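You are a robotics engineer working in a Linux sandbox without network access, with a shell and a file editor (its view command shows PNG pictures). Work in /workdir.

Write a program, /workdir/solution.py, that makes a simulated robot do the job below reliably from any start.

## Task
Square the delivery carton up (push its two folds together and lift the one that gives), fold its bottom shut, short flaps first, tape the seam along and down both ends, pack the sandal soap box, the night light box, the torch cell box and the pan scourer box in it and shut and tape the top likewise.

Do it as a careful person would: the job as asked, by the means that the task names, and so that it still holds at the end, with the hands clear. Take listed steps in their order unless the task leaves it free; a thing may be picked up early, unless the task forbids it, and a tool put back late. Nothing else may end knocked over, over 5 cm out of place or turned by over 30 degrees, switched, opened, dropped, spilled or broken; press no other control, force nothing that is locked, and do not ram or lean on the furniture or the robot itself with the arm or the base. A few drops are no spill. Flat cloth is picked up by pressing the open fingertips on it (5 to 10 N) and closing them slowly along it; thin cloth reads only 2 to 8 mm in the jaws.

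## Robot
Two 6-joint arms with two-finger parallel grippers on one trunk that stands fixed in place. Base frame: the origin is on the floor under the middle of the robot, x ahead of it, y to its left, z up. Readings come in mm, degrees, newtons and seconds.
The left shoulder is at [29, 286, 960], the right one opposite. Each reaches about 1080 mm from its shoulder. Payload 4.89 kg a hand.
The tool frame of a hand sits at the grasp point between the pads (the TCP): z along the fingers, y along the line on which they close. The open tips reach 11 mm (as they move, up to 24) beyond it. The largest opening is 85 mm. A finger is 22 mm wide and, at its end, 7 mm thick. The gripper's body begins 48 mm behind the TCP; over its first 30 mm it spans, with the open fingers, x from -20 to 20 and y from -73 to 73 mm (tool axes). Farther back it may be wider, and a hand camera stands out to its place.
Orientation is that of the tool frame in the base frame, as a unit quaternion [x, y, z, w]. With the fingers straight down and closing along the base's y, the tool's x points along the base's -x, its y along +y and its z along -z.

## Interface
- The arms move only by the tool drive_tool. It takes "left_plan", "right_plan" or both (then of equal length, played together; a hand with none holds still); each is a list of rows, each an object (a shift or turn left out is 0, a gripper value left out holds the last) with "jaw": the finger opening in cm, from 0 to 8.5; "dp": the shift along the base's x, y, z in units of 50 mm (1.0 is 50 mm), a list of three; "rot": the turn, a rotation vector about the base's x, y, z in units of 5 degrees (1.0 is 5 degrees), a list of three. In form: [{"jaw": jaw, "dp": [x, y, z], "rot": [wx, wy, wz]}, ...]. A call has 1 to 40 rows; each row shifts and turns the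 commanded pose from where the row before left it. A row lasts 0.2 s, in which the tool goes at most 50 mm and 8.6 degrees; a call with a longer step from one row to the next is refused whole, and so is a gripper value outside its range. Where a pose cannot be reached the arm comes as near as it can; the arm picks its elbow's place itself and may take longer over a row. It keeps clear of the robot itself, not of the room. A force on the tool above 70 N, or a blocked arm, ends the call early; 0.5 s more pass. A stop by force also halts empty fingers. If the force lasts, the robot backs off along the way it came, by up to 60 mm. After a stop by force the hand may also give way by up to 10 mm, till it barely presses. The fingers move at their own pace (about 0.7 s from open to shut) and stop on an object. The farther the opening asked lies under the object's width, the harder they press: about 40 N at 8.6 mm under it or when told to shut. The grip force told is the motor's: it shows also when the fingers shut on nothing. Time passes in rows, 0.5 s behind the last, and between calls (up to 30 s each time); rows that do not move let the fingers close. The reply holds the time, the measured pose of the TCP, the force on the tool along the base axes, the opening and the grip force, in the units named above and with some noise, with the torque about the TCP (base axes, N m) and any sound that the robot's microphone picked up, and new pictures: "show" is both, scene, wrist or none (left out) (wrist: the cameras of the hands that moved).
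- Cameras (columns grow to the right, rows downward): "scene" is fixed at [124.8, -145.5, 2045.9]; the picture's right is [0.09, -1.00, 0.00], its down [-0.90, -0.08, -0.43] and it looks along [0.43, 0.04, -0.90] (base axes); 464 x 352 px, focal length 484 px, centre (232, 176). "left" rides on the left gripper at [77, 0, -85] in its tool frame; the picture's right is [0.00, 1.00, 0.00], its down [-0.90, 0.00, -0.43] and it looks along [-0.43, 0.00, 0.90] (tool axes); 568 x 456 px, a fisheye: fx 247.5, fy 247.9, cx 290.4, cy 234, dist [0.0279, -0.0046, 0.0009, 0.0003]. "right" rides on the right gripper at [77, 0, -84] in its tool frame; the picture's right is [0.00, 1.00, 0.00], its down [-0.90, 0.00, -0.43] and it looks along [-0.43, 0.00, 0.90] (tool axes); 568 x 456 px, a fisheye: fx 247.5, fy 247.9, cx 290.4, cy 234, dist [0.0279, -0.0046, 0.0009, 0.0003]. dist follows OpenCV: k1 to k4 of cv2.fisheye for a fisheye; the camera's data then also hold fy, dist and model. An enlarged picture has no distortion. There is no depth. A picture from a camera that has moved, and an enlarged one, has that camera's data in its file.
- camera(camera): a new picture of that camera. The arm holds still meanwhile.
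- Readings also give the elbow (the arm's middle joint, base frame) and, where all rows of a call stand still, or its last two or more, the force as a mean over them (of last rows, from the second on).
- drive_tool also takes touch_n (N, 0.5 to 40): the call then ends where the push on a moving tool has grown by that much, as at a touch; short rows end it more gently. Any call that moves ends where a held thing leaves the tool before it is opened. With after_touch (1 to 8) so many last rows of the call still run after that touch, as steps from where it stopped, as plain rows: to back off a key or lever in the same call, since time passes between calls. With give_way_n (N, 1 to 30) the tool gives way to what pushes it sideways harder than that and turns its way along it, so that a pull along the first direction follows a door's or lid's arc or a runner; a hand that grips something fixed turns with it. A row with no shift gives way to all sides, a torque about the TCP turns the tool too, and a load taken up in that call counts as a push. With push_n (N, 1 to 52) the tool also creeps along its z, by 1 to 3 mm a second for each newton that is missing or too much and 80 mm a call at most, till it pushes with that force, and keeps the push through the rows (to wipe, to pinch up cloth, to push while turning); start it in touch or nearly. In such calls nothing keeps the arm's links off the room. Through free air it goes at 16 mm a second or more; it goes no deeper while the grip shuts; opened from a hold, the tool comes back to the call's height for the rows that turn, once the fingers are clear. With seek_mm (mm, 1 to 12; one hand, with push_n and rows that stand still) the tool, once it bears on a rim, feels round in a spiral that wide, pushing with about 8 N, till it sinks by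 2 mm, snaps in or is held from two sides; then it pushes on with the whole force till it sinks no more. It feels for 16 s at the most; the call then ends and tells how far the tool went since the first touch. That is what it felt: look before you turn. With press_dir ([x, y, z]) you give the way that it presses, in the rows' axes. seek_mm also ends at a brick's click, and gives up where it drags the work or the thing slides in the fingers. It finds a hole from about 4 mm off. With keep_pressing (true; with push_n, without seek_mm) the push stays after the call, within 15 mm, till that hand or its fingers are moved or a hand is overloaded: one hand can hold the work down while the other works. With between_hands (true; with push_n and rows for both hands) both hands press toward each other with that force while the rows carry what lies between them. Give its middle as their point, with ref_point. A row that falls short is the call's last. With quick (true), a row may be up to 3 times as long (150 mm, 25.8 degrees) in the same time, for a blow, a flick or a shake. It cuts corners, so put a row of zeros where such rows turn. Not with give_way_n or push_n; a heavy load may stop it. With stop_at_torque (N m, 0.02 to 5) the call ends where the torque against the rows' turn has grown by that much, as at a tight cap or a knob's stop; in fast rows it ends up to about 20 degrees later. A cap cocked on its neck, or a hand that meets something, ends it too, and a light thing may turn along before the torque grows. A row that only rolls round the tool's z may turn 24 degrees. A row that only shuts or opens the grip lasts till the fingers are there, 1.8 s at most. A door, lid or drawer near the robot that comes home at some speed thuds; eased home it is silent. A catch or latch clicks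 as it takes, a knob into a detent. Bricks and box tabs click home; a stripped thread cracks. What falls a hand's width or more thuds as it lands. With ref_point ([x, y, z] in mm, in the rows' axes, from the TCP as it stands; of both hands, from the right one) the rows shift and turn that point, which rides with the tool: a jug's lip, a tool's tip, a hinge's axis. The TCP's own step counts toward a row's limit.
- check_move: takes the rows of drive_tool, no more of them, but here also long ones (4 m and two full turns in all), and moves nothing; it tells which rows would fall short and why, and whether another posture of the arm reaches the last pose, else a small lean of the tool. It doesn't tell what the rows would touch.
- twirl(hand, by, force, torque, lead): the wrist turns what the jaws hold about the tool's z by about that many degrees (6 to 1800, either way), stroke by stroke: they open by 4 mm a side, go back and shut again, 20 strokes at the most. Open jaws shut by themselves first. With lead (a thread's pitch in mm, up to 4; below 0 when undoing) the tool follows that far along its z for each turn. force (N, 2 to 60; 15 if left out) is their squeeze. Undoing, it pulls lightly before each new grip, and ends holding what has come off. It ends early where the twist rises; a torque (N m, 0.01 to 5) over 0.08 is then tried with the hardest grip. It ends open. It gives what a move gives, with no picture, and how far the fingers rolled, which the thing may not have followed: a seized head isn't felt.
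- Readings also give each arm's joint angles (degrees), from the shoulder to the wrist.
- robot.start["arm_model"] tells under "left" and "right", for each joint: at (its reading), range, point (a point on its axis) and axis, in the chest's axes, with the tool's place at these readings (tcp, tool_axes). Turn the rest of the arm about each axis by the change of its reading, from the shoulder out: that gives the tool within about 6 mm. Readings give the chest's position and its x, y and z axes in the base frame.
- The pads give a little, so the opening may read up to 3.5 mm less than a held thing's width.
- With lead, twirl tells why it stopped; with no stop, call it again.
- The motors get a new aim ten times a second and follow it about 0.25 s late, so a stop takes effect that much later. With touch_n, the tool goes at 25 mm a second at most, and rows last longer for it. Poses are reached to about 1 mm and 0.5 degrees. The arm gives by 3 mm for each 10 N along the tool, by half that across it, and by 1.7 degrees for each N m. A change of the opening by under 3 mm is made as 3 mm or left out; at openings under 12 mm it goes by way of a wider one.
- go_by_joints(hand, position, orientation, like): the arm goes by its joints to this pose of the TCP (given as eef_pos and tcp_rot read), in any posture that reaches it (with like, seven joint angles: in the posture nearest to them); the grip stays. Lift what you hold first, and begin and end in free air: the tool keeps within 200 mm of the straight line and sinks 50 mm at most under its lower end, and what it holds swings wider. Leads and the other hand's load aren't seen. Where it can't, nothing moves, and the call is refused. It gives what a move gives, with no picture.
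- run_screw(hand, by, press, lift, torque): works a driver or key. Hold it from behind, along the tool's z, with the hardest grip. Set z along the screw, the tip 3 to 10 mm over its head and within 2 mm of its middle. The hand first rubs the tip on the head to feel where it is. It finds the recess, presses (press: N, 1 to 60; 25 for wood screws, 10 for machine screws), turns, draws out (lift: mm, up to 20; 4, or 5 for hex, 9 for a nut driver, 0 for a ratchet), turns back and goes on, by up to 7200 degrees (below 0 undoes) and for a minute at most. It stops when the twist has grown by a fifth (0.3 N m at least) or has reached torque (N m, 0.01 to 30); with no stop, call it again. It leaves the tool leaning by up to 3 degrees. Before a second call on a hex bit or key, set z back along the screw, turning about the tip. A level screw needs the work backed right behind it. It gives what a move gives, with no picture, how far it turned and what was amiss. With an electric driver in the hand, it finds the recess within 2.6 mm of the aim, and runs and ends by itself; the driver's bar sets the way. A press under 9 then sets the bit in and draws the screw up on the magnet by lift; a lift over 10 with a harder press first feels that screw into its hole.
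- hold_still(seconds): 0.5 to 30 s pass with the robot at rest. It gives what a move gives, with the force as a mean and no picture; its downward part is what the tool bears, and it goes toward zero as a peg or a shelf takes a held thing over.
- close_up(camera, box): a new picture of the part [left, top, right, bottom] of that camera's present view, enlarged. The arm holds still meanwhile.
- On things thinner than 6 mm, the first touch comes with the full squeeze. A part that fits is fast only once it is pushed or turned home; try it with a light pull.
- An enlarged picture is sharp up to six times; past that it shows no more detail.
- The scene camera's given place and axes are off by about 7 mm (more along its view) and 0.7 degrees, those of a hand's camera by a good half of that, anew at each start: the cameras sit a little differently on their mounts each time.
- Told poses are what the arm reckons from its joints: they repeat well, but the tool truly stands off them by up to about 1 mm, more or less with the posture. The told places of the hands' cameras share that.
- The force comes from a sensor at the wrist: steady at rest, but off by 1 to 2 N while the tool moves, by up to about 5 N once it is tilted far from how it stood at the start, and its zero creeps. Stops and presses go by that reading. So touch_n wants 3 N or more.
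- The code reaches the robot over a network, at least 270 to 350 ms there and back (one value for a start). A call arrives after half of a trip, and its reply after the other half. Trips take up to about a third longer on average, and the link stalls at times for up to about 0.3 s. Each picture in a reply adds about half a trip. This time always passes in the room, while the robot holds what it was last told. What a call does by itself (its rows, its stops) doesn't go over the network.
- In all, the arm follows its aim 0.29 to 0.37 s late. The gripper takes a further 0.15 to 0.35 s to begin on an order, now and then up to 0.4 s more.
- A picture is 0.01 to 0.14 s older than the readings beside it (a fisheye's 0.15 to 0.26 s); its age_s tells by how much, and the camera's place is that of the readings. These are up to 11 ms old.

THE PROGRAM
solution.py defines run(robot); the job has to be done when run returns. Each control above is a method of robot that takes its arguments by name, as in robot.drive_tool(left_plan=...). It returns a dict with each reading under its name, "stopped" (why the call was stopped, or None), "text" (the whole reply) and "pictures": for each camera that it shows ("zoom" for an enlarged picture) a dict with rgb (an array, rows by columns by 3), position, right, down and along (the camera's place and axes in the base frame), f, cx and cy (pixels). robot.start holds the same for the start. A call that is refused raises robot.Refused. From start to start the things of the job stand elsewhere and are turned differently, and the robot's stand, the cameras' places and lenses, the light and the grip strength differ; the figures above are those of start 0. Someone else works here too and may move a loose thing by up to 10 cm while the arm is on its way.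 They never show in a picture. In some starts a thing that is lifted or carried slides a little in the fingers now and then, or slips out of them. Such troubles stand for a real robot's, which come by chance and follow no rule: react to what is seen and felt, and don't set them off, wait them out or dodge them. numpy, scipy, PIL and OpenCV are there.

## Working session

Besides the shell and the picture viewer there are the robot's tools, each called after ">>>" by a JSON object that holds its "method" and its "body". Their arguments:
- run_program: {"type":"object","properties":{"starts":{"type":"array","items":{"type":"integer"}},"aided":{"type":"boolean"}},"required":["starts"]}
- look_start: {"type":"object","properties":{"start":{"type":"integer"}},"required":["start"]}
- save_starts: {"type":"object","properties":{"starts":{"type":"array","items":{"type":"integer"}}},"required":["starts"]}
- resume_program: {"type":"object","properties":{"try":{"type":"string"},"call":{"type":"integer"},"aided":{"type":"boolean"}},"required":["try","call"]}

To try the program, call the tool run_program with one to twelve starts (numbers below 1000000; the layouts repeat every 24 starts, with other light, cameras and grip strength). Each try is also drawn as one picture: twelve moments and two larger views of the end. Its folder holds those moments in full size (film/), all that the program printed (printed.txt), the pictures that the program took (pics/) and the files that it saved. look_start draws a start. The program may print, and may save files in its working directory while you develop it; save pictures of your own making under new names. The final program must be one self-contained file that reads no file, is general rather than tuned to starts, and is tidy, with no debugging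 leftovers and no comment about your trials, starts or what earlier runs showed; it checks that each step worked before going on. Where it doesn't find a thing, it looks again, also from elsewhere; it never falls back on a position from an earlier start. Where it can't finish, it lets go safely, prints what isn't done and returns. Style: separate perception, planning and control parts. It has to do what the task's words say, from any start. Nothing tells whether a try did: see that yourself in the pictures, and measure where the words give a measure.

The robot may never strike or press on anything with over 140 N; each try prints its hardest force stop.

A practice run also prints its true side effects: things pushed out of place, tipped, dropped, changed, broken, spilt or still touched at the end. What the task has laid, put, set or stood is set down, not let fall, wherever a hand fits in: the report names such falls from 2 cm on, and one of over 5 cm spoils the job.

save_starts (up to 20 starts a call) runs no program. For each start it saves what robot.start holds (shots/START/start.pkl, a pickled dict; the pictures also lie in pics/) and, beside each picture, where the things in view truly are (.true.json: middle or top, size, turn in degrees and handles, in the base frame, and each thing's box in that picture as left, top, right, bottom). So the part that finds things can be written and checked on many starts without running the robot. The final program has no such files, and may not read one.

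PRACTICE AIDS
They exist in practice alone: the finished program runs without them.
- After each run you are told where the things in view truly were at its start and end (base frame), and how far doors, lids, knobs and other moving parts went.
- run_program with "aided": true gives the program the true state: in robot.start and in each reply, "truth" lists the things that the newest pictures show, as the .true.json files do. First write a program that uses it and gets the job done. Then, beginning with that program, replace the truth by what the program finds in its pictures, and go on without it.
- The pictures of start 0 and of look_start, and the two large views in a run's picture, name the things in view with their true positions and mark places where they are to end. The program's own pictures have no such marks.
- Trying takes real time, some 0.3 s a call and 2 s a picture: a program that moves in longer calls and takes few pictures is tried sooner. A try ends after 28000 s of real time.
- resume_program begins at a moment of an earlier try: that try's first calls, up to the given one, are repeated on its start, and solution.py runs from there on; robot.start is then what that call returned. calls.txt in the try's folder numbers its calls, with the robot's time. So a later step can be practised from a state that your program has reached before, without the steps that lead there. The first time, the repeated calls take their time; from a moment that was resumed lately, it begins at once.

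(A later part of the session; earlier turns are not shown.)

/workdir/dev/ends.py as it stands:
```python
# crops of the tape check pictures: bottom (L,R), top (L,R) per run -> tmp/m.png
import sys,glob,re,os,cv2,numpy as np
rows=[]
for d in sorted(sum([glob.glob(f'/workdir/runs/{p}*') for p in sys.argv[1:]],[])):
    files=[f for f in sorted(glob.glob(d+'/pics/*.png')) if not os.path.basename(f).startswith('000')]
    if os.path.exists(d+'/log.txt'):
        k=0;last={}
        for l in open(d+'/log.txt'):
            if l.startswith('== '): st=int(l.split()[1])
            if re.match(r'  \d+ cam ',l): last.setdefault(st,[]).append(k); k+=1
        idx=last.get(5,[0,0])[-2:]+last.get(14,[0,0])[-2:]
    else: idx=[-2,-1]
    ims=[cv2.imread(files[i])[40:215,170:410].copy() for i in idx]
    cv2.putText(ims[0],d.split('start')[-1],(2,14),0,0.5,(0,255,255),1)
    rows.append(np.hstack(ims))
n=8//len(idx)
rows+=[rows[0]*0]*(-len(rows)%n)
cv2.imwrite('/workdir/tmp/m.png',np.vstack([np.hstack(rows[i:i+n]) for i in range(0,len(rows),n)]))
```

```bash
cd /workdir; cat src/30_shapes.py; sed -n 1,110p src/45_scene.py; cat dev/drops.py; cat dev/mk.sh
```

```text
# ======================================================================================
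# The things' shapes: lists of convex solids, in frames that lie on the table
# ======================================================================================
# The carton's frame has x along the seam. Its walls' mid-planes are at +-HALF_LENGTH, +-HALF_WIDTH.
HALF_LENGTH, HALF_WIDTH, HALF_WALL, FLAP, CARD = 112.0, 76.5, 51.0, 75.0, 3.4
RIM_ON_FLAPS = 2 * HALF_WALL + FLAP
RIM_ON_BOTTOM = 2 * HALF_WALL + CARD / 2
LYING, ON_FLAPS, ON_BOTTOM = 78.0, RIM_ON_FLAPS - HALF_WALL, RIM_ON_BOTTOM - HALF_WALL  # heights of the walls' middle
SHORT_DROP = 4.0  # the short flaps hinge this much nearer to the walls' middle than the long ones
FLAT, STILL_FLAT = 2.0, 15.0  # the short walls' angle as delivered, and up to which it counts as that
FLAT_MIDDLE = 75.0  # the flat carton's frame is under its lower long wall; its middle lies here

Goods = namedtuple("Goods", "name size hue")
SOAP = Goods("sandal soap box", (85, 52, 32), (0.27, 0.55))
NIGHT_LIGHT = Goods("night light box", (118, 42, 36), (0.44, -0.46))
TORCH_CELLS = Goods("torch cell box", (104, 52, 28), (-0.11, -0.10))
SCOURER = Goods("pan scourer box", (95, 50, 38), (-0.67, 0.31))
GOODS = (TORCH_CELLS, SOAP, NIGHT_LIGHT, SCOURER)
TRAY_FLOOR = 4.0

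# The gun's frame lies under its handle, with x toward the nose and z up as it lies on its side.
GUN_HEIGHT, GUN_WEIGHT = 29.0, 3.7
GUN_ROLLER = np.array([234.0, -35.0, 27.5])
ROLLER_RADIUS = 12.0


def cuboid(xs, ys, zs):
    return grid(xs, ys, zs)


def disc(x, y, radius, zs):
    rim = heading(np.arange(0, 360, 18)) * radius + [x, y, 0]
    return np.vstack([rim + z * Z for z in zs])


def panel(start, end, across):
    """A piece of card between two points, reaching `across` (a vector) to both sides."""
    face = unit(np.cross(np.subtract(end, start), across)) * CARD / 2
    return np.array([np.add(p, a * across + b * face) for p in (start, end) for a in (-1, 1) for b in (-1, 1)])


def tube_shape(angle):
    """The carton with all flaps straight, lying on a long wall, its short walls at `angle`."""
    opened = min(1.0, sind(angle) * 2)
    half, lift = 110 + 2 * opened, Z * 2 * (1 - opened)
    rise = (150 + 3 * opened) * (X * cosd(angle) + Z * sind(angle)) + 2 * lift
    a, b = Z * CARD / 2 - half * X, Z * CARD / 2 + half * X
    solids = []
    for start, end, drop in ((a, b, 0), (a + rise, b + rise, 0),
                             (a + lift, a + rise, SHORT_DROP), (b, b + rise - lift, SHORT_DROP)):
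        inset = unit(end - start) * (3.5 + 1.8 * opened)
        solids += [panel(start, end, HALF_WALL * Y), panel(start + inset, end - inset, (HALF_WALL + FLAP - drop) * Y)]
    return solids


def standing_shape(rim, short_a, short_b, long_a, long_b):
    """The carton upright, its four upper flaps folded inward by these angles."""
    u, v, foot = HALF_LENGTH + CARD / 2, HALF_WIDTH + CARD / 2, rim - 2 * HALF_WALL
    flap_u, flap_v = HALF_LENGTH - 5.3, HALF_WIDTH - 5.3
    solids = [cuboid((-u, u), (-v, v), (foot, rim)), cuboid((-flap_u, flap_u), (-v, v), (0, foot + 1)),
              cuboid((-u, u), (-flap_v, flap_v), (SHORT_DROP, foot + 5))]
    for inward, angle in ((X, short_a), (-X, short_b), (Y, long_a), (-Y, long_b)):
        is_short = inward[0] != 0
        hinge = -inward * [HALF_LENGTH, HALF_WIDTH, 0] + Z * (rim - SHORT_DROP * is_short)
        across = np.cross(Z, inward) * (flap_v if is_short else flap_u)
        solids.append(panel(hinge, hinge + FLAP * (Z * cosd(angle) + inward * sind(angle)), across))
    return solids


def lying_shape(open_side):
    """The carton on a long wall with one end shut, the open end toward y * open_side."""
    pose = shift(Z * (HALF_WIDTH + CARD / 2)) @ turn(-90 * open_side * X) @ shift(-Z * (RIM_ON_BOTTOM - HALF_WALL))
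    return [apply(pose, solid) for solid in standing_shape(RIM_ON_BOTTOM, 0, 0, 0, 0)]


def goods_shape(goods):
    length, width, height = goods.size
    return [cuboid((-length / 2, length / 2), (-width / 2, width / 2), (TRAY_FLOOR, TRAY_FLOOR + height))]


def leaflet_face(across, up):
    """Points on the leaflet's leaning face: `across` in mm, `up` as a share of its height."""
    return np.array([(x, -96 + 151 * t, 265 * t) for x in across for t in up])


# The table, and in its frame the wall behind it with the shelf.
TABLE_HALF = np.array([350.0, 600.0])
WALL_AND_SHELF = [cuboid((360, 650), (-1500, 1500), (-700, 1500)), cuboid((130, 650), (-750, 750), (640, 1500))]
TRAY = [cuboid((-80, 80), (-160, 160), (0, 14))]
LEAFLET = [np.vstack([cuboid((-210, 210), (-96, 96), (0,)), leaflet_face((-210, 210), (1,)),
                      cuboid((-210, 210), (96,), (265,))])]
GUN_HANDLE, TAPE_ROLL = cuboid((-56, 69.5), (-8.8, 8.8), (16, 42)), disc(130.4, 25.8, 52, (4, 54))
GUN_RED = [GUN_HANDLE, disc(130.4, 25.8, 36.8, (52.4, 54.4))]
GUN_LOOKS = [("red", GUN_RED), ("roll", [TAPE_ROLL] + GUN_RED)]
# After a fall it may lie rolled about its handle, by one of these angles, so that its plate hides most of the roll.
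ROLLED_GUN_LOOKS = [("red", [GUN_HANDLE]), ("roll", [TAPE_ROLL[TAPE_ROLL[:, 1] > 35], GUN_HANDLE])]
GUN_AXES = {roll: shift(height * Z) @ turn(-pitch * Y)
            for roll, height, pitch in ((0, GUN_HEIGHT, 0), (90, 18, 9), (180, 21.5, 3), (270, 32, 21))}
GUN_BALLS = np.array([(-40, 0, 29, 20), (0, 0, 29, 20), (60, 0, 29, 20), (130, 26, 29, 59), (185, -12, 27, 36), (228, -32, 27, 31)], float)
GUN_BULK = [cuboid((-58, 80), (-12, 12), (0, 46)), cuboid((76, 184), (-30, 79), (0, 58)), cuboid((180, 247), (-48, 20), (0, 55))]
# ======================================================================================
# Perception: the things on the table
# ======================================================================================
GOOD_SHARE, FAIR_SHARE, POOR_SHARE = 0.75, 0.6, 0.4  # of a thing's outline that is met in the pictures
UNMOVED = 8.0  # a thing that seems to have moved less has not moved


class Thing:
    """What is believed of a thing: its place, its form (such as flap angles) and its looks."""

    def __init__(self, name, parts=(), size=50, bulk=None, period=180):
        self.name, self.size, self.bulk, self.period = name, size, bulk, period
        self.place, self.views = None, []
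        self.become(parts)

    def become(self, parts, form=(), play=(), others=()):
        """`parts` pairs materials with shapes (solids, or functions of the form).

        `play` is the form's spread; `others` are forms that the thing may have taken instead.
        """
        self.parts, self.form, self.play, self.others = parts, np.array(form, float), np.array(play, float), list(others)
        self.views = []

    def looks(self, form=None):
        form = self.form if form is None else form
        return [(material, shape(*form) if callable(shape) else shape) for material, shape in self.parts]

    def solids(self):
        return self.bulk or self.looks()[0][1]


class Box(Thing):
    """`goods` has its size as it lies: flat, or rolled onto its side."""
    rolls = (0, 90)

    def __init__(self, goods):
        super().__init__(goods.name)
        self.material = goods
        self.lie(0)

    def lie(self, roll):
        length, *section = self.material.size
        width, height = section[::-1] if roll else section
        self.roll, self.goods = roll, self.material._replace(size=(length, width, height))
        self.balls = np.array([(x * (length - section[0]) / 2, 0, height / 2, 0.62 * section[0]) for x in (-1, 0, 1)])
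        self.become([(self.material, goods_shape(self.goods))])


class Gun(Thing):
    rolls = tuple(GUN_AXES)

    def __init__(self):
        super().__init__("tape gun", size=200, period=360)
        self.lie(0)

    def lie(self, roll):
        pose = GUN_AXES[roll] @ turn(roll * X) @ np.linalg.inv(GUN_AXES[0])
        self.roll, self.bulk = roll, [apply(pose, solid) for solid in GUN_BULK]
        self.balls = np.column_stack([apply(pose, GUN_BALLS[:, :3]), GUN_BALLS[:, 3]])
        self.become([(material, [apply(pose, solid) for solid in solids]) for material, solids in (ROLLED_GUN_LOOKS if roll else GUN_LOOKS)])


class Scene:
    """The table and the things on it."""

    def __init__(self):
        self.height = None
        self.carton = Thing("carton", [("card", tube_shape(FLAT))], 200)
        self.gun = Gun()
        self.tray = Thing("tray", [("tray", TRAY)], 200)
        self.leaflet = Thing("leaflet", bulk=LEAFLET)
        self.table = Thing("table", bulk=WALL_AND_SHELF)
        self.boxes = [Box(goods) for goods in GOODS]

    def things(self):
        things = (self.carton, self.gun, self.tray, self.leaflet, self.table, *self.boxes)
        return [thing for thing in things if thing.place is not None]

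    def pose(self, thing):
        return planar(thing.place, self.height)

    def way_to(self, thing, place):
        """A place as a pose in a thing's frame."""
        return np.linalg.inv(self.pose(thing)) @ planar(place, self.height)

    def room_on_table(self, points):
        pose = self.pose(self.table)
        return (TABLE_HALF - abs((points - pose[:3, 3]) @ pose[:3, :2])).min(-1)

    def _fit(self, thing, views, place, form, calibrate=False):
        parts = [(material, placed(shape, self.height)) for material, shape in thing.parts]
        return fit(views, parts, np.r_[place, form], np.r_[25, 25, 12, thing.play], calibrate=calibrate)

    def _search(self, thing, views, form, centre, reach, yaws, calibrate=False):
        """The best fit that begins from a search; each quarter of the yaws gets its own."""
        step = 12 if thing.parts[0][0] in ("card", "tray") else 8
        marks, results = silhouette(thing.looks(form), step), []
        for sector in np.array_split(yaws, max(1, len(yaws) // 7)):
            place, score = search(views, marks, self.height, centre, reach, sector, step)
            results.append((score, search(views, marks, self.height, place[:2], step, place[2] + np.arange(-9, 10, 3), step / 3)))
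        results.sort(key=lambda entry: -entry[1][1])
        fits = [self._fit(thing, views, place, form, calibrate) for _, (place, _) in results[:1 if calibrate else 3]]
        return max(fits, key=lambda result: result.share)

    def _locate(self, thing, views):
        """The best fit near where a thing was, and how far its rim would have moved."""
        result = self._fit(thing, views, thing.place, thing.form)
        for form in [thing.form] + thing.others:
            if result.share < GOOD_SHARE:
                elsewhere = self._search(thing, views, form, thing.place[:2], 132, thing.place[2] + np.arange(-48, 49, 12))
# fault injection: open the jaws once with the gun, once with a box
DROP = {}
_drv = Arms._drive
def _drive(self, rows, touch):
    if not DROP:
        rnd = np.random.default_rng(int(abs(sum(self.robot.start['pictures']['scene']['position'])) * 1000))
        DROP.update(rnd=rnd, gun=int(rnd.integers(0, GUN_N)), box=int(rnd.integers(0, 9)))
    names = [f.name for f in traceback.extract_stack()]
    hand = next(iter(self.carrying), None)
    kind = 'box' if 'pack' in names else 'gun' if 'tape_seam' in names else None
    if hand in rows and kind and not touch and 'roll' not in names and 'set_jaws' not in names and 'fetch_gun' not in names:
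        DROP[kind] -= 1
        if DROP[kind] == -1:
            r = int(DROP['rnd'].integers(1, len(rows[hand]) + 1)); jaw = self.jaw[hand]
            _drv(self, {h: p[:r] for h, p in rows.items()}, None)
            log('    INJECTED DROP', kind, names[-6:], r, len(rows[hand]))
            for j in (self.width(hand) + 12, self.width(hand) + 12, jaw):
                self.reply = self.robot.drive_tool(**{f'{hand}_plan': [{'jaw': j / 10}] * 2})
            self.forget_aims()
            return f'stopped in row {r} ({hand} hand): the held thing left the tool'
    return _drv(self, rows, touch)
Arms._drive = _drive
GUN_N = 9
#!/bin/bash
# mk.sh [-r TRY STEP] [-s STOP_AFTER] [extra tails]
cd /workdir; : > tmp/cfg.py
while [ $# -gt 0 ]; do case $1 in
 -r) python3 - "$2" "$3" >> tmp/cfg.py <<'PY'
import json,sys
S=json.load(open(f'/workdir/runs/{sys.argv[1]}/state.json'))[sys.argv[2]]; S['step']=int(sys.argv[2]); print('RESUME =',repr(S)); sys.stderr.write(f"resume call {S['call']}\n")
PY
 shift 3;;
 -s) echo "STOP_AFTER = $2" >> tmp/cfg.py; shift 2;;
 *) cat $1 >> tmp/cfg.py; shift;;
esac; done
dev/build.sh dev/tail.py tmp/cfg.py
```

```bash
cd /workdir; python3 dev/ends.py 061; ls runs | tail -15
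```

```text
060_start93
060_start94
060_start95
061_start106
061_start107
061_start108
061_start109
061_start111
061_start112
061_start113
061_start115
061_start116
061_start118
061_start98
061_start99
```

View /workdir/tmp/m.png

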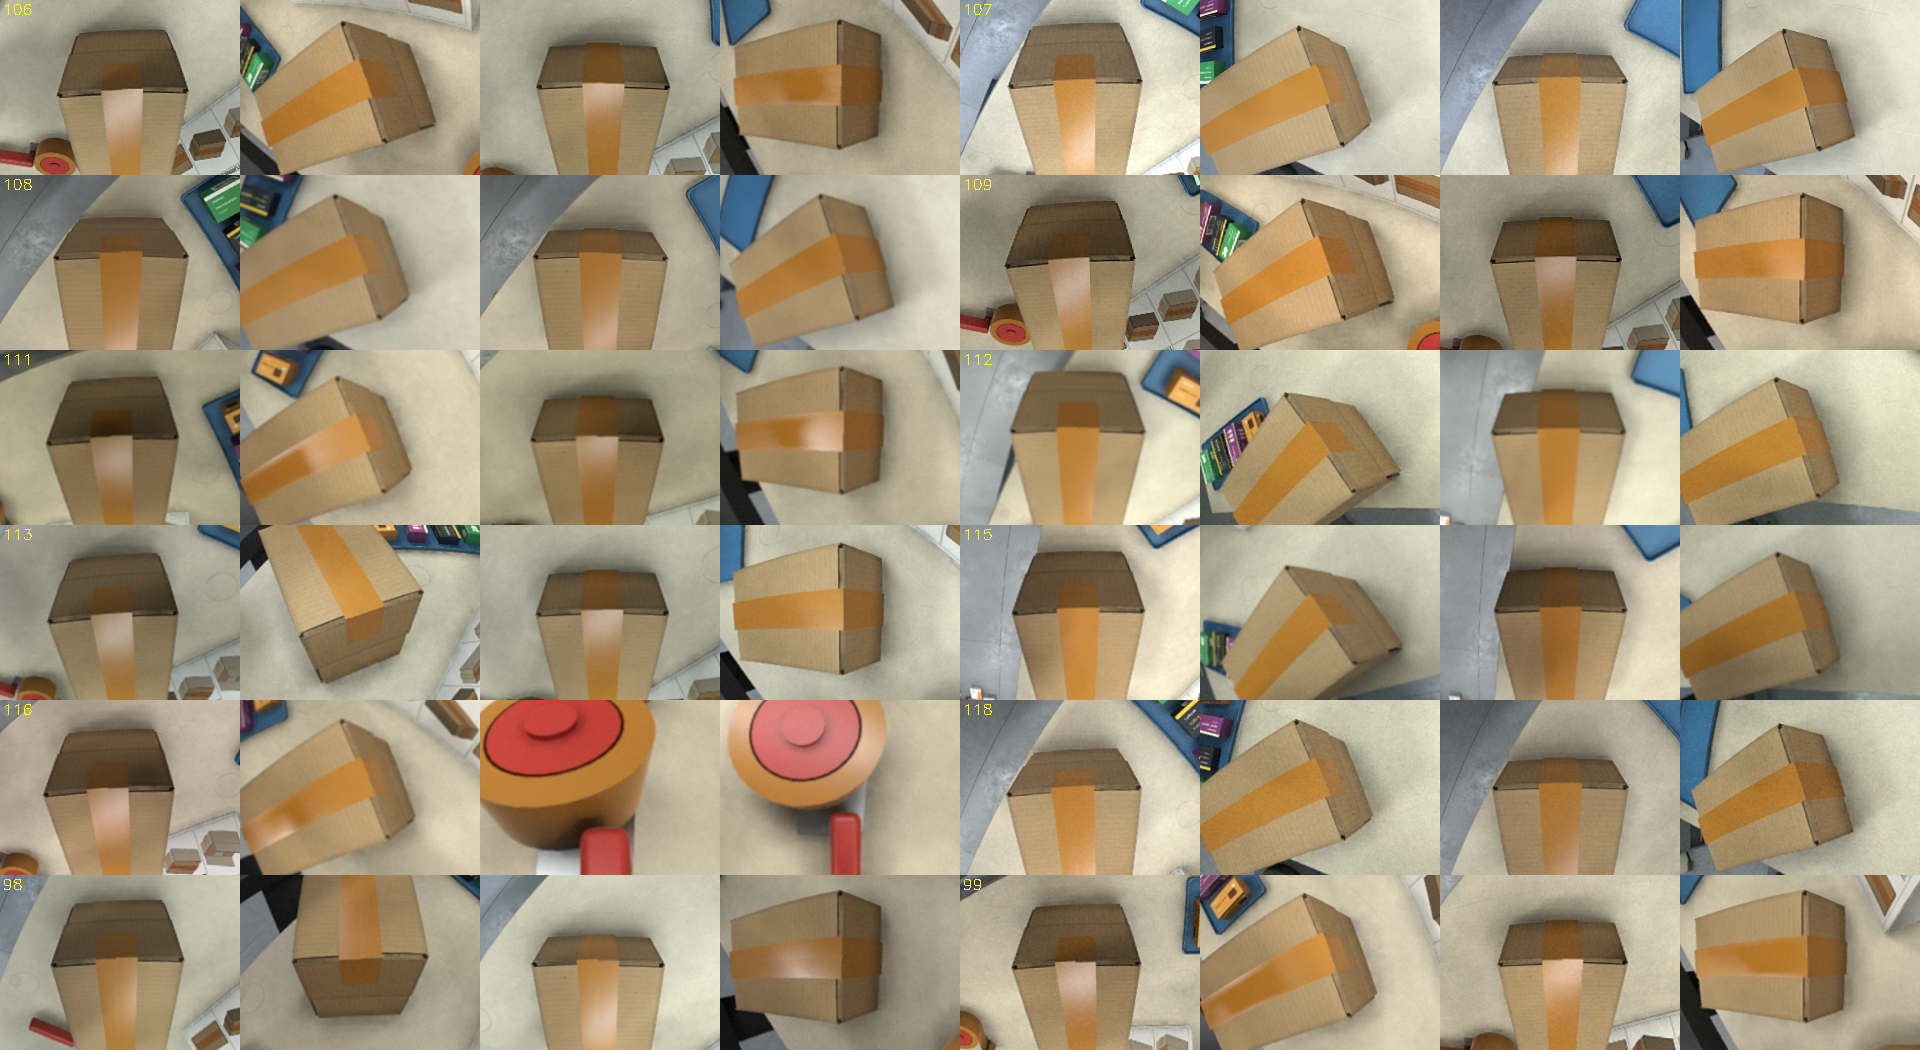

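```bash
cd /workdir; cat src/60_control.py; sed -n 1,215p src/70_job.py
```

```text
# ======================================================================================
# Control: the arms' moves
# ======================================================================================
def rows_between(a, b, step):
    """How many rows of at most `step` mm, and a turn to match, lead from one pose to another."""
    move, rotvec = difference(a, b)
    return max(np.linalg.norm(move) / step, np.linalg.norm(rotvec) / np.clip(step / 4, 3, 8.2))


class Arms:
    """Drives both tools along lists of poses and keeps the latest readings."""

    def __init__(self, robot):
        self.robot, self.reply = robot, robot.start
        self.aim = {hand: self.measured(hand) for hand in HANDS}
        self.jaw = {hand: 85.0 for hand in HANDS}
        self.carrying = set()
        self.sounds = ""

    def measured(self, hand):
        pose = shift(self.reply[f"{hand}_eef_pos"])
        pose[:3, :3] = Rotation.from_quat(self.reply[f"{hand}_tcp_rot"]).as_matrix()
        return pose

    def force(self, hand):
        return np.array(self.reply[f"{hand}_ft_force"], float)

    def width(self, hand):
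        return self.reply[f"{hand}_width"]

    def grips(self, hand):
        return self.reply[f"{hand}_finger_force"] > 5 and self.width(hand) > 12

    def picture(self, camera):
        return self.robot.camera(camera=camera)["pictures"][camera]

    def wait(self, seconds):
        self.reply = self.robot.hold_still(seconds=seconds)

    def set_jaws(self, **jaws):
        self.jaw.update(jaws)
        self.move({hand: self.aim[hand][None] for hand in jaws}, settle=2)

    def nudge(self, step=10, touch=None, **shifts):
        return self.move({hand: moved(self.aim[hand][None], by) for hand, by in shifts.items()}, step, touch, settle=2)

    def move(self, paths, step=25, touch=None, settle=0):
        """Take the hands through their poses, in step with each other. Returns whether a touch ended it."""
        rows, goal_of_row = {hand: [] for hand in paths}, []
        for k in range(max(map(len, paths.values()))):
            goals = {hand: path[min(k, len(path) - 1)] for hand, path in paths.items()}
            count = max(1, math.ceil(max(rows_between(self.aim[hand], goals[hand], step) for hand in paths)))
            for hand, goal in goals.items():
                move, rotvec = difference(self.aim[hand], goal)
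                rows[hand] += [self._row(hand, move / count, rotvec / count)] * count
            self.aim.update(goals)
            goal_of_row += [k] * count
        for hand in paths:
            rows[hand] += [self._row(hand, 0 * Z, 0 * Z)] * settle
        goal_of_row += goal_of_row[-1:] * settle
        for first in range(0, len(goal_of_row), 40):
            stop = self._drive({hand: plan[first:first + 40] for hand, plan in rows.items()}, touch)
            if stop and "held thing left" in stop:
                row, hand = re.search(r"row (\d+) \((\w+) hand", stop).groups()
                if hand in self.carrying:
                    raise Slipped(f"what the {hand} hand held has slipped out")
                k = goal_of_row[min(first + int(row), len(goal_of_row)) - 1]
                return self.move({hand: path[min(k, len(path) - 1):] for hand, path in paths.items()}, step, touch, settle)
            if stop and touch and "changed by" in stop:
                return True
            if stop:
                raise Failed(stop)
        for hand in paths:
            if rows_between(self.aim[hand], self.measured(hand), 30) > 1:
                self.forget_aims()
                raise Failed(f"the {hand} hand did not get where it was sent")
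        return False

    def glide(self, paths, step):
        """Follow a dense way through free air in as few rows as its speed allows."""
        kept, last = [], 0
        for k in range(1, len(paths["left"])):
            if k - 1 > last and max(rows_between(path[last], path[k], step) for path in paths.values()) > 1:
                last = k - 1
                kept.append(last)
        self.move({hand: path[kept + [-1]] for hand, path in paths.items()}, step, settle=2)

    def forget_aims(self, hands=HANDS):
        """Go on from where the tools are, as the robot does after a stop."""
        self.aim.update({hand: self.measured(hand) for hand in hands})

    def press_down(self, hand, force, unloaded):
        """Lower a hand until it presses with about `force`; `unloaded` is the reading in free air. Returns how far it went."""
        top = self.aim[hand][2, 3]
        for _ in range(8):
            missing = force - (self.force(hand) - unloaded)[2]
            if missing < 3:
                return top - self.aim[hand][2, 3]
            self.nudge(3, **{hand: -Z * min(missing / 3, 5)})
        raise Failed(f"the {hand} hand finds nothing firm to press on")

    def _row(self, hand, move, rotvec):
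        return {"jaw": float(self.jaw[hand]) / 10, "dp": (move / 50).tolist(), "rot": (rotvec / 5).tolist()}

    def _drive(self, rows, touch):
        options = {"touch_n": touch} if touch else {}
        self.reply = self.robot.drive_tool(**{f"{hand}_plan": plan for hand, plan in rows.items()}, **options)
        self.sounds += " ".join(re.findall(r"heard:.*", self.reply["text"]))
        stop = self.reply["stopped"] or " ".join(re.findall(r".*out of reach.*", self.reply["text"]))
        if stop:
            self.forget_aims()
        return stop


class Roller:
    """Rolls the gun along legs of its track, pressed on with a steady force.

    The arm is a spring, much softer across the gun than along it, so the roller is sent that much too deep.
    What the force readings show to be amiss is kept as an offset for the legs that follow.
    """
    GIVE_ALONG, GIVE_ACROSS, SAG = 0.45, 1.5, 5.0

    def __init__(self, arms, frame, grip, unloaded):
        """`unloaded` holds the force readings in free air at the first and at the last lean."""
        self.arms, self.frame, self.grip, self.unloaded = arms, frame, grip, unloaded
        self.offset, self.opening = np.zeros(3), arms.width("right")
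        self.steady = lambda: None  # sees to it, after each move, that the carton cannot slide

    def _drive(self, leg, step):
        """Returns the force at the leg's end, and by how much the arm gives there for each newton."""
        along = leaning(leg.leans - 10, X)
        across = np.cross(-Y, along)
        give = sum(softness * axis * dot(axis, leg.normals)[:, None]
                   for softness, axis in ((self.GIVE_ALONG, along), (self.GIVE_ACROSS, across)))
        sag = self.SAG * across * (sind(leg.leans) - sind(START_LEAN))
        poses = gun_poses(leg._replace(points=leg.points + self.offset - leg.forces * give + sag), self.grip)
        self.arms.move(dict(right=self.frame @ poses), step, settle=3)
        self.steady()
        share = (leg.leans[-1, 0] - START_LEAN) / (END_LEAN - START_LEAN)
        load = (self.arms.force("right") - (1 - share) * self.unloaded[0] - share * self.unloaded[1]) @ self.frame[:3, :3]
        normal = leg.normals[-1]
        lodged = max(abs(load @ np.cross(Y, normal)) - 5, 0)  # a roller that drags behind a step must be eased too
        return load @ normal + 2 * lodged, give[-1] @ normal

    def roll(self, leg, step=6, correct=True):
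        """Roll one leg and, at its end, set the force right. Returns the force with which it arrived."""
        felt, give = self._drive(leg, step)
        on_arrival = felt
        for _ in range(6 * correct):
            excess = felt - leg.forces[-1, 0]
            prised = self.arms.width("right") > self.opening + 0.8  # pressed harder, the gun would turn in the fingers
            if abs(excess) < 0.15 * leg.forces[-1, 0] or (prised and -3 < excess < 0):
                break
            self.offset += leg.normals[-1] * np.clip(0.8 * excess * give, -5, 5)
            if np.linalg.norm(self.offset) > 22 or self.arms.width("right") > 27:
                raise Failed("the roller does not meet the carton where it should")
            felt, give = self._drive(Leg(*(part[-1:] for part in leg)), 3)
        return on_arrival


# ======================================================================================
# The job
# ======================================================================================
SURVEY = [{"left": (560, 120, 1150, 180), "right": (560, -440, 1150, 180)},
          {"left": (580, 0, 1090, 90), "right": (580, -340, 1090, 270)},
          {"left": (580, 0, 1090, 250), "right": (580, -360, 1090, 110)}]
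WORK_YAWS = np.arange(-100, -19, 10)
Hold = namedtuple("Hold", "thing grip")
TRIES = 4


class NoPlace(Failed):
    """A thing cannot be brought to any place that suits what is to be done."""


class Worker:
    """Looking, travelling and approaching: what all steps of the job have in common."""

    def __init__(self, robot):
        self.arms, self.scene = Arms(robot), Scene()
        self.cameras = {name: Camera() for name in (*HANDS, "scene")}
        self.held, self.fallen = {}, None
        self.reserved = {}  # places that are kept free for the gun
        self.failures = 0  # of the step in hand

    @property
    def wanted_room(self):
        return 6 + 8 * self.failures

    def space(self, handled=None):
        kept = [] if handled is self.scene.gun else self.reserved.values()
        return Space(self.scene, handled, [apply(planar(place, self.scene.height), solid) for place in kept for solid in GUN_BULK])

    def look(self, cameras):
        return [View(self.arms.picture(name), self.cameras[name]) for name in cameras]

    def glance_round(self, thing, views):
        """Whether views of a thing show that one of its neighbours has been moved."""
        scene, in_hand = self.scene, [hold.thing for hold in self.held.values()]
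        return scene.glance([other for other in (scene.gun, scene.tray, *scene.boxes)
                             if other.place is not None and other not in (thing, *in_hand)], views)

    def take(self, hand, thing, grip):
        self.held[hand] = Hold(thing, grip)
        self.arms.carrying.add(hand)

    def check_hold(self, hand):
        if not self.arms.grips(hand):
            raise Slipped(f"the {self.held[hand].thing.name} has slipped out")

    def forget_hold(self, hand):
        del self.held[hand]
        self.arms.carrying.discard(hand)

    def release(self, hand, jaw):
        self.forget_hold(hand)
        self.arms.set_jaws(**{hand: jaw})

    def note_fall(self):
        """What has left the fingers lies somewhere under the hand now."""
        self.arms.wait(1)
        for hand, (thing, grip) in list(self.held.items()):
            if not self.arms.grips(hand):
                self.forget_hold(hand)
                self.fallen, thing.place = thing, place_of(self.arms.measured(hand) @ np.linalg.inv(grip))

    def travel(self, goals, jaws=None, keep=()):
        """Bring hands through free air to their goals. A hand with none goes to rest, unless it is to `keep` still."""
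        arms = self.arms
        goals = {**REST, **{hand: arms.aim[hand] for hand in keep}, **goals}
        jaws = {hand: jaw for hand, jaw in (jaws or {}).items() if hand not in self.held}
        widest = {hand: max(jaws.get(hand, 0), min(arms.width(hand), 85)) for hand in HANDS}
        loads = {hand: load_of(hold.thing.balls, hold.grip) for hand, hold in self.held.items()}
        way = Space(self.scene, absent=[hold.thing for hold in self.held.values()]).route(arms.aim, goals, widest, loads, keep)
        arms.jaw.update(jaws)
        arms.glide(way, 36 if self.held else 48)
        arms.forget_aims([hand for hand in HANDS if hand not in keep])

    def survey_views(self, offset=0 * Z):
        """Pictures of the whole table, from above all that stands on it."""
        arms, views = self.arms, []
        for stations in SURVEY:
            goals = {hand: pose_of(station[:3] + offset, heading(station[3]), -Z) for hand, station in stations.items()}
            if self.scene.table.place is None:
                arms.glide(overhead_way(arms.aim, goals), 48)
            else:
                self.travel(goals, dict(left=85, right=85))
            views += self.look(HANDS)
        return views

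    def view_from(self, distance, **lookouts):
        """Pictures taken by hands, each of its own point and from one of its azimuths."""
        space, goals = self.space(), {}
        for hand, (target, azimuths) in lookouts.items():
            plan, margin = space.best(lookout_options(hand, target, distance, azimuths), np.eye(4), self.arms.aim)
            if margin > 5:
                goals[hand] = plan.phases["hover"][hand][0]
                space.idle[hand] = arm_body(hand, goals[hand], 85)
        self.travel(goals, dict(left=85, right=85))
        return self.look(goals)

    def inspect(self, thing):
        """Find a thing anew, from farther and farther off. Returns how far it has moved."""
        scene, views = self.scene, []
        hands = HANDS if thing is scene.carton else ["right" if thing is scene.gun else "left"]
        hands = [hand for hand in hands if hand not in self.held]
        target = apply(scene.pose(thing), np.vstack(thing.solids())).mean(0)
        for distance, azimuths in ((330, (135, 110, 160, 80)), (430, (80, 110, 50, 160))):
            views += self.view_from(distance, **{hand: (target, -SIDES[hand] * np.array(azimuths)) for hand in hands})
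            if len(views) > (thing is scene.carton):
                shifted = scene.follow(thing, views)
                if shifted is not None:
                    self.glance_round(thing, views)
                    return shifted
        if not scene.discover(thing, self.survey_views()):
            raise Failed(f"the {thing.name} is not to be seen")
        return math.inf

    def seek_fallen(self):
        """Find what has fallen, looking first from the side on which the carton does not hide it."""
        scene, thing, views = self.scene, self.fallen, []
        if thing is scene.gun:
            scene.spot_gun(self.survey_views())
        spot = scene.pose(thing)[:3, 3]
        away = math.degrees(math.atan2(*(thing.place - scene.carton.place)[1::-1]))
        for distance, bearings in ((380, (60, 85, 30, 110)), (480, (110, 80, 140, 170))):
            sides = away + np.outer((1, -1), bearings) * np.sign(cosd(away))
            views += self.view_from(distance, left=(spot, sides[0]), right=(spot, sides[1]))
            found = len(views) > 1 and scene.rediscover(thing, views)
            if found:
                break
        if thing in scene.boxes and scene.over_carton(thing):
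            thing.place = None
        elif not found and not scene.rediscover(thing, self.survey_views()):
            raise Failed(f"the {thing.name} has fallen out of sight")
        self.fallen = None

    def choose(self, thing, options, least=-6):
        """The best of the options; where the step keeps going wrong, a different one."""
        plan, margin = self.space(thing).best(options, self.scene.pose(thing), self.arms.aim, 10 * max(self.failures - 1, 0))
        if margin < least:
            raise Failed(f"there is no room to work on the {thing.name}")
        return plan

    def approach(self, thing, options):
        """Hover over a thing and make sure that it is still there. `options` makes the manoeuvres to choose from."""
        trusted = False
        for _ in range(5):
            plan = self.choose(thing, options())
            self.travel({hand: poses[0] for hand, poses in plan.phases["hover"].items()}, plan.jaws)
            views = self.look(plan.phases["hover"])
            shifted = 0 if trusted else self.scene.confirm(thing, views)
            if shifted is None:
                trusted = self.inspect(thing) < UNMOVED
            elif shifted <= UNMOVED and not self.glance_round(thing, views):
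                again = self.choose(thing, options())
                if all(rows_between(poses[0], self.arms.aim[hand], 25) < 1 for hand, poses in again.phases["hover"].items()):
                    return again
                return plan
        raise Failed(f"the {thing.name} does not keep still")

    def find_place(self, thing, places, solids, wishes, gap, way_there, least=3):
        """The best place for a thing to which one of the manoeuvres `way_there(target)` can bring it.

        A wish is a list of steps that are to be done there, with `least` room; a later wish is a humbler one.
        """
        space, pose = self.space(thing), self.scene.pose(thing)
        for steps in wishes:
            enough, passable = (max(least, 3), -2 * self.failures) if steps is wishes[-1] else (max(least, SCANT), 5)
            for place, margin in itertools.islice(space.ranked_places(places, solids, steps, gap), 60):
                target = self.scene.way_to(thing, place)
                if margin > enough and space.best(way_there(target), pose)[1] > passable:
                    return place
        raise NoPlace(f"there is no place to work on the {thing.name}")

    def back_off(self):
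        """Raise the hands clear of whatever they were at, as far as the shelf lets them."""
        arms = self.arms
        arms.forget_aims()
        if self.scene.table.place is None:
            return
        overhead = Space(self.scene, absent=[thing for thing in self.scene.things() if thing is not self.scene.table])
        for height in (20, 40, 60):
            lifts = {}
            for (hand, aim), way in itertools.product(arms.aim.items(), (Z, Z - X)):
                if aim[2, 3] < 1150 and overhead.margin(arm_body(hand, shift(height * way) @ aim, 85), touching=True) > 0:
                    lifts.setdefault(hand, height * way)
            if lifts:
                with contextlib.suppress(Failed):
                    arms.nudge(15, touch=30, **lifts)


class Job(Worker):
    def __init__(self, robot):
        super().__init__(robot)
        self.troubles = (Failed, ValueError, robot.Refused)
        self.middle = LYING  # the height of the middle of the carton's walls
        self.bend = 0  # how many times the short flaps have been bent on this end of the carton
        self.strip_laid = False  # and not looked at yet
        self.gun_home = None  # where the gun belongs while it is parked elsewhere

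    @property
    def rim(self):
        return self.middle + HALF_WALL

    def steps(self):
        def shutting(end):
            return [(f"fold the {end} shut", self.shut_flaps), (f"tape the {end}", self.tape_seam)]

        return [("find the things", self.find_things), ("make the tape gun ready", self.ready_gun),
                ("square the carton up", self.square_up), ("stand the carton up", self.stand_up), *shutting("bottom"),
                ("lay the carton on its side", self.lay_down), ("set the carton on its bottom", self.set_upright),
                ("open the top", self.splay_flaps),
                *[(f"pack the {box.name}", functools.partial(self.pack, box)) for box in self.scene.boxes],
                *shutting("top"), ("put the tape gun back", self.return_gun), ("clear the hands", lambda: self.travel({}))]
```

```bash
cd /workdir; sed -n 215,400p src/70_job.py
```

```text
                *shutting("top"), ("put the tape gun back", self.return_gun), ("clear the hands", lambda: self.travel({}))]

    # ---- finding ----
    def find_things(self):
        scene, views = self.scene, []
        drawn_in = {hand: X * min(0, 560 - aim[0, 3]) for hand, aim in self.arms.aim.items()}  # from under the shelf
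        self.arms.move({hand: moved(aim[None], drawn_in[hand], drawn_in[hand] + Z * (1150 - aim[2, 3]))
                        for hand, aim in self.arms.aim.items()}, 30)
        for offset in (0 * Z, -80 * Y + 60 * Z, -90 * X + 90 * Y):
            scene.table.place = None
            views += self.survey_views(offset)
            views += self.look(["scene"])
            missing = scene.survey(views)
            if not missing:
                break
        else:
            raise Failed("not to be seen: " + ", ".join(thing.name for thing in missing))
        on_table = scene.room_on_table(apply(scene.pose(scene.carton), FEELING_SPOTS)) > 40
        plan = self.choose(scene.carton, feeling_options(FEELING_SPOTS[on_table]))
        (hand, ready), = plan.phases["ready"].items()
        self.travel({hand: plan.phases["hover"][hand][0]}, plan.jaws)
        self.arms.move({hand: ready}, 20, settle=2)
        if not self.arms.nudge(2, touch=4, **{hand: -45 * Z}):
            raise Failed("the table is not where it seemed to be")
        self.arms.wait(0.5)
        scene.correct_height(self.arms.measured(hand)[2, 3] - tip_length(60), views)
        self.arms.move(plan.phases["hover"])

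    # ---- squaring ----
    def make_room(self):
        """Slide the flat carton to where it can be squared and then lifted, if it does not lie there already."""
        arms, scene, carton = self.arms, self.scene, self.scene.carton
        squaring_step, lifting_steps = [squaring_options(FLAT)], carrying_steps(LYING, shift(25 * X), LYING, 0)

        def room(steps):
            return self.space(carton).room_for(steps, scene.pose(carton))

        def options(target):
            return self.space(carton).paired(dragging_steps(target), scene.pose(carton))

        gun_aside = False
        for _ in range(5):
            wishes = [steps for steps in (squaring_step + lifting_steps, squaring_step) if room(steps) <= self.wanted_room]
            if not wishes:
                return
            places = places_near(carton.place, 180, 20, np.arange(-130, -29, 10), FLAT_MIDDLE)
            try:
                place = self.find_place(carton, places, carton.solids(), wishes, 10, options, room(wishes[-1]) + 5)
            except NoPlace:
                if room(squaring_step) > 0 or gun_aside:
                    return
                self.park_gun(100)
                gun_aside = True
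                continue
            plan = self.approach(carton, lambda: options(scene.way_to(carton, place)))
            unloaded = {hand: arms.force(hand) for hand in HANDS}
            arms.move({hand: poses[:1] for hand, poses in plan.phases["press"].items()})
            arms.move(plan.phases["press"], 3, settle=2)
            sunk = {hand: arms.press_down(hand, 7, unloaded[hand]) for hand in HANDS}
            arms.move({hand: shift(-sunk[hand] * Z) @ poses for hand, poses in plan.phases["drag"].items()}, 7)
            arms.move(plan.phases["leave"])
            carton.place = place
            self.inspect(carton)
        raise Failed("the flat carton does not slide")

    def square_up(self):
        arms, carton = self.arms, self.scene.carton
        if len(carton.form):
            self.inspect(carton)
        angle = carton.form[0] if len(carton.form) else FLAT
        if angle < STILL_FLAT:
            self.make_room()
        plan = self.approach(carton, lambda: squaring_options(angle))
        if arms.move(plan.phases["ready"], 12, touch=15):
            raise Failed("a hand met something beside the carton")
        carton.become([("card", tube_shape)], [90], [20], others=[[FLAT], [30], [60]])
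        unloaded = arms.force("right")
        arms.move(plan.phases["squeeze"], 4)
        if arms.move(plan.phases["lift"], 6, touch=30):
            raise Failed("neither fold gives")
        if (arms.force("right") - unloaded)[2] < 1.5:
            arms.move({hand: poses[::-1] for hand, poses in plan.phases["lift"].items()}, 10)
            raise Failed("the fingers do not hold the lifted fold down")
        arms.move(plan.phases["let go"], 15)
        arms.move(plan.phases["bend"], 7)
        arms.wait(20)
        arms.move(plan.phases["leave"], 12)
        corner = np.linalg.inv(self.scene.pose(carton)) @ plan.phases["lift"]["left"][-1] @ [-11, 0, tip_length(60), 1]
        carton.place = carton.place + (corner[0] + 117) * heading(carton.place[2])
        self.inspect(carton)
        if not 85 < carton.form[0] < 99:
            raise Failed("the carton does not stay square")

    # ---- turning the carton ----
    def bring(self, steps, later=()):
        """Move the carton, if need be, to where these steps can be done, and if possible the later ones too."""
        carton = self.scene.carton
        room = self.space(carton).room_for(steps, self.scene.pose(carton))
        if room < self.wanted_room:
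            with contextlib.suppress(NoPlace):
                self.carry(0, self.middle, carton.solids(), [[*later, *steps], steps][not later:], room + 5)
                self.inspect(carton)

    def turn_carton(self, turns, middle, solids, wishes):
        """Give the carton a quarter turn that leaves its walls' middle at the height `middle`, unless that is done."""
        if self.middle == middle:
            return
        with contextlib.suppress(NoPlace):  # a fallen gun that cannot be reached yet may be once the carton is turned
            self.fetch_gun()
        try:
            self.carry(turns, middle, solids, wishes)
        except NoPlace:
            self.bring(carrying_steps(self.middle, np.eye(4), middle, turns))
            self.carry(turns, middle, solids, wishes)

    def carry(self, turns, middle, solids, wishes, least=3, aside=0):
        """Clamp the carton between the hands, turn it and set it down at the best place for what follows.

        Of equally good places, that is the nearest to where it stands, shifted by `aside`.
        """
        arms, scene, carton = self.arms, self.scene, self.scene.carton

        def options(target):
            return self.space(carton).paired(carrying_steps(self.middle, target, middle, turns), scene.pose(carton))

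        places = places_near(carton.place + aside, 250, 25, WORK_YAWS)
        wishes = [steps + landing_steps(middle, turns) for steps in wishes]
        place = self.find_place(carton, places, solids, wishes, 25, options, least)
        plan = self.approach(carton, lambda: options(scene.way_to(carton, place)))

        def squeeze():
            return (arms.force("right") - arms.force("left") - unloaded) @ unit(difference(*arms.aim.values())[0]) / 2

        if arms.move({hand: poses[:1] for hand, poses in plan.phases["near"].items()}, touch=12, settle=2):
            raise Failed("a hand met something beside the carton")
        unloaded = arms.force("right") - arms.force("left")
        arms.move(plan.phases["near"], 6)
        arms.move(plan.phases["squeeze"], 2, settle=2)
        if squeeze() < 8:
            arms.move({hand: poses[::-1] for hand, poses in plan.phases["near"].items()}, 8)
            raise Failed("the hands have no hold on the carton")
        for half in (slice(7), slice(7, None)):
            arms.move({hand: poses[half] for hand, poses in plan.phases["carry"].items()}, 14)
            if squeeze() < 4:
                raise Failed("the carton has slipped from the hands")
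            carton.place, carton.views, self.middle = place, [], middle  # past halfway, it would land like that if it fell
        arms.move(plan.phases["lower"], 8)
        arms.move(plan.phases["release"], 5)
        arms.move(plan.phases["leave"])

    def stand_up(self):
        folding, taping = folding_steps(RIM_ON_FLAPS), taping_steps(RIM_ON_FLAPS)
        self.turn_carton(1, ON_FLAPS, standing_shape(RIM_ON_FLAPS, 0, 0, 0, 0), [taping + folding, folding, []])
        self.expect_flaps(0, 0)

    def lay_down(self):
        self.turn_carton(-1, LYING, lying_shape(1), [carrying_steps(LYING, np.eye(4), ON_BOTTOM, -1), []])
        self.scene.carton.become([("card", lying_shape(1))])
        self.inspect(self.scene.carton)

    def set_upright(self):
        if self.gun_home is not None:
            self.reserved["home"] = self.gun_home
        packing = [splaying_options(RIM_ON_BOTTOM)] + self.packing_steps(self.scene.boxes) + folding_steps(RIM_ON_BOTTOM)
        self.turn_carton(-1, ON_BOTTOM, standing_shape(RIM_ON_BOTTOM, 0, 0, -25, -25), [taping_steps(RIM_ON_BOTTOM) + packing, packing, []])
        self.bend = 0
        self.expect_flaps(0, 0)

    # ---- the flaps ----
    def assume_flaps(self, short, long):
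        self.scene.carton.become([("card", functools.partial(standing_shape, self.rim))], [short, short, long, long], [4, 4, 8, 8])

    def expect_flaps(self, short, long):
        """Look at the standing carton, whose flaps should be near these angles. Returns the long flaps' angles."""
        self.assume_flaps(short, long)
        self.inspect(self.scene.carton)
        return self.scene.carton.form[2:]

    def splay_flaps(self):
        self.bring([splaying_options(self.rim)], self.packing_steps(self.scene.boxes))
        plan = self.approach(self.scene.carton, lambda: splaying_options(self.rim))
        if self.arms.move(plan.phases["ready"], 15, touch=12) or self.arms.move(plan.phases["bend"], 6, touch=20):
            raise Failed("the long flaps do not give")
        self.arms.wait(4)
        self.arms.move(plan.phases["leave"], 20)
        if self.expect_flaps(0, -24).max() > -12:
```

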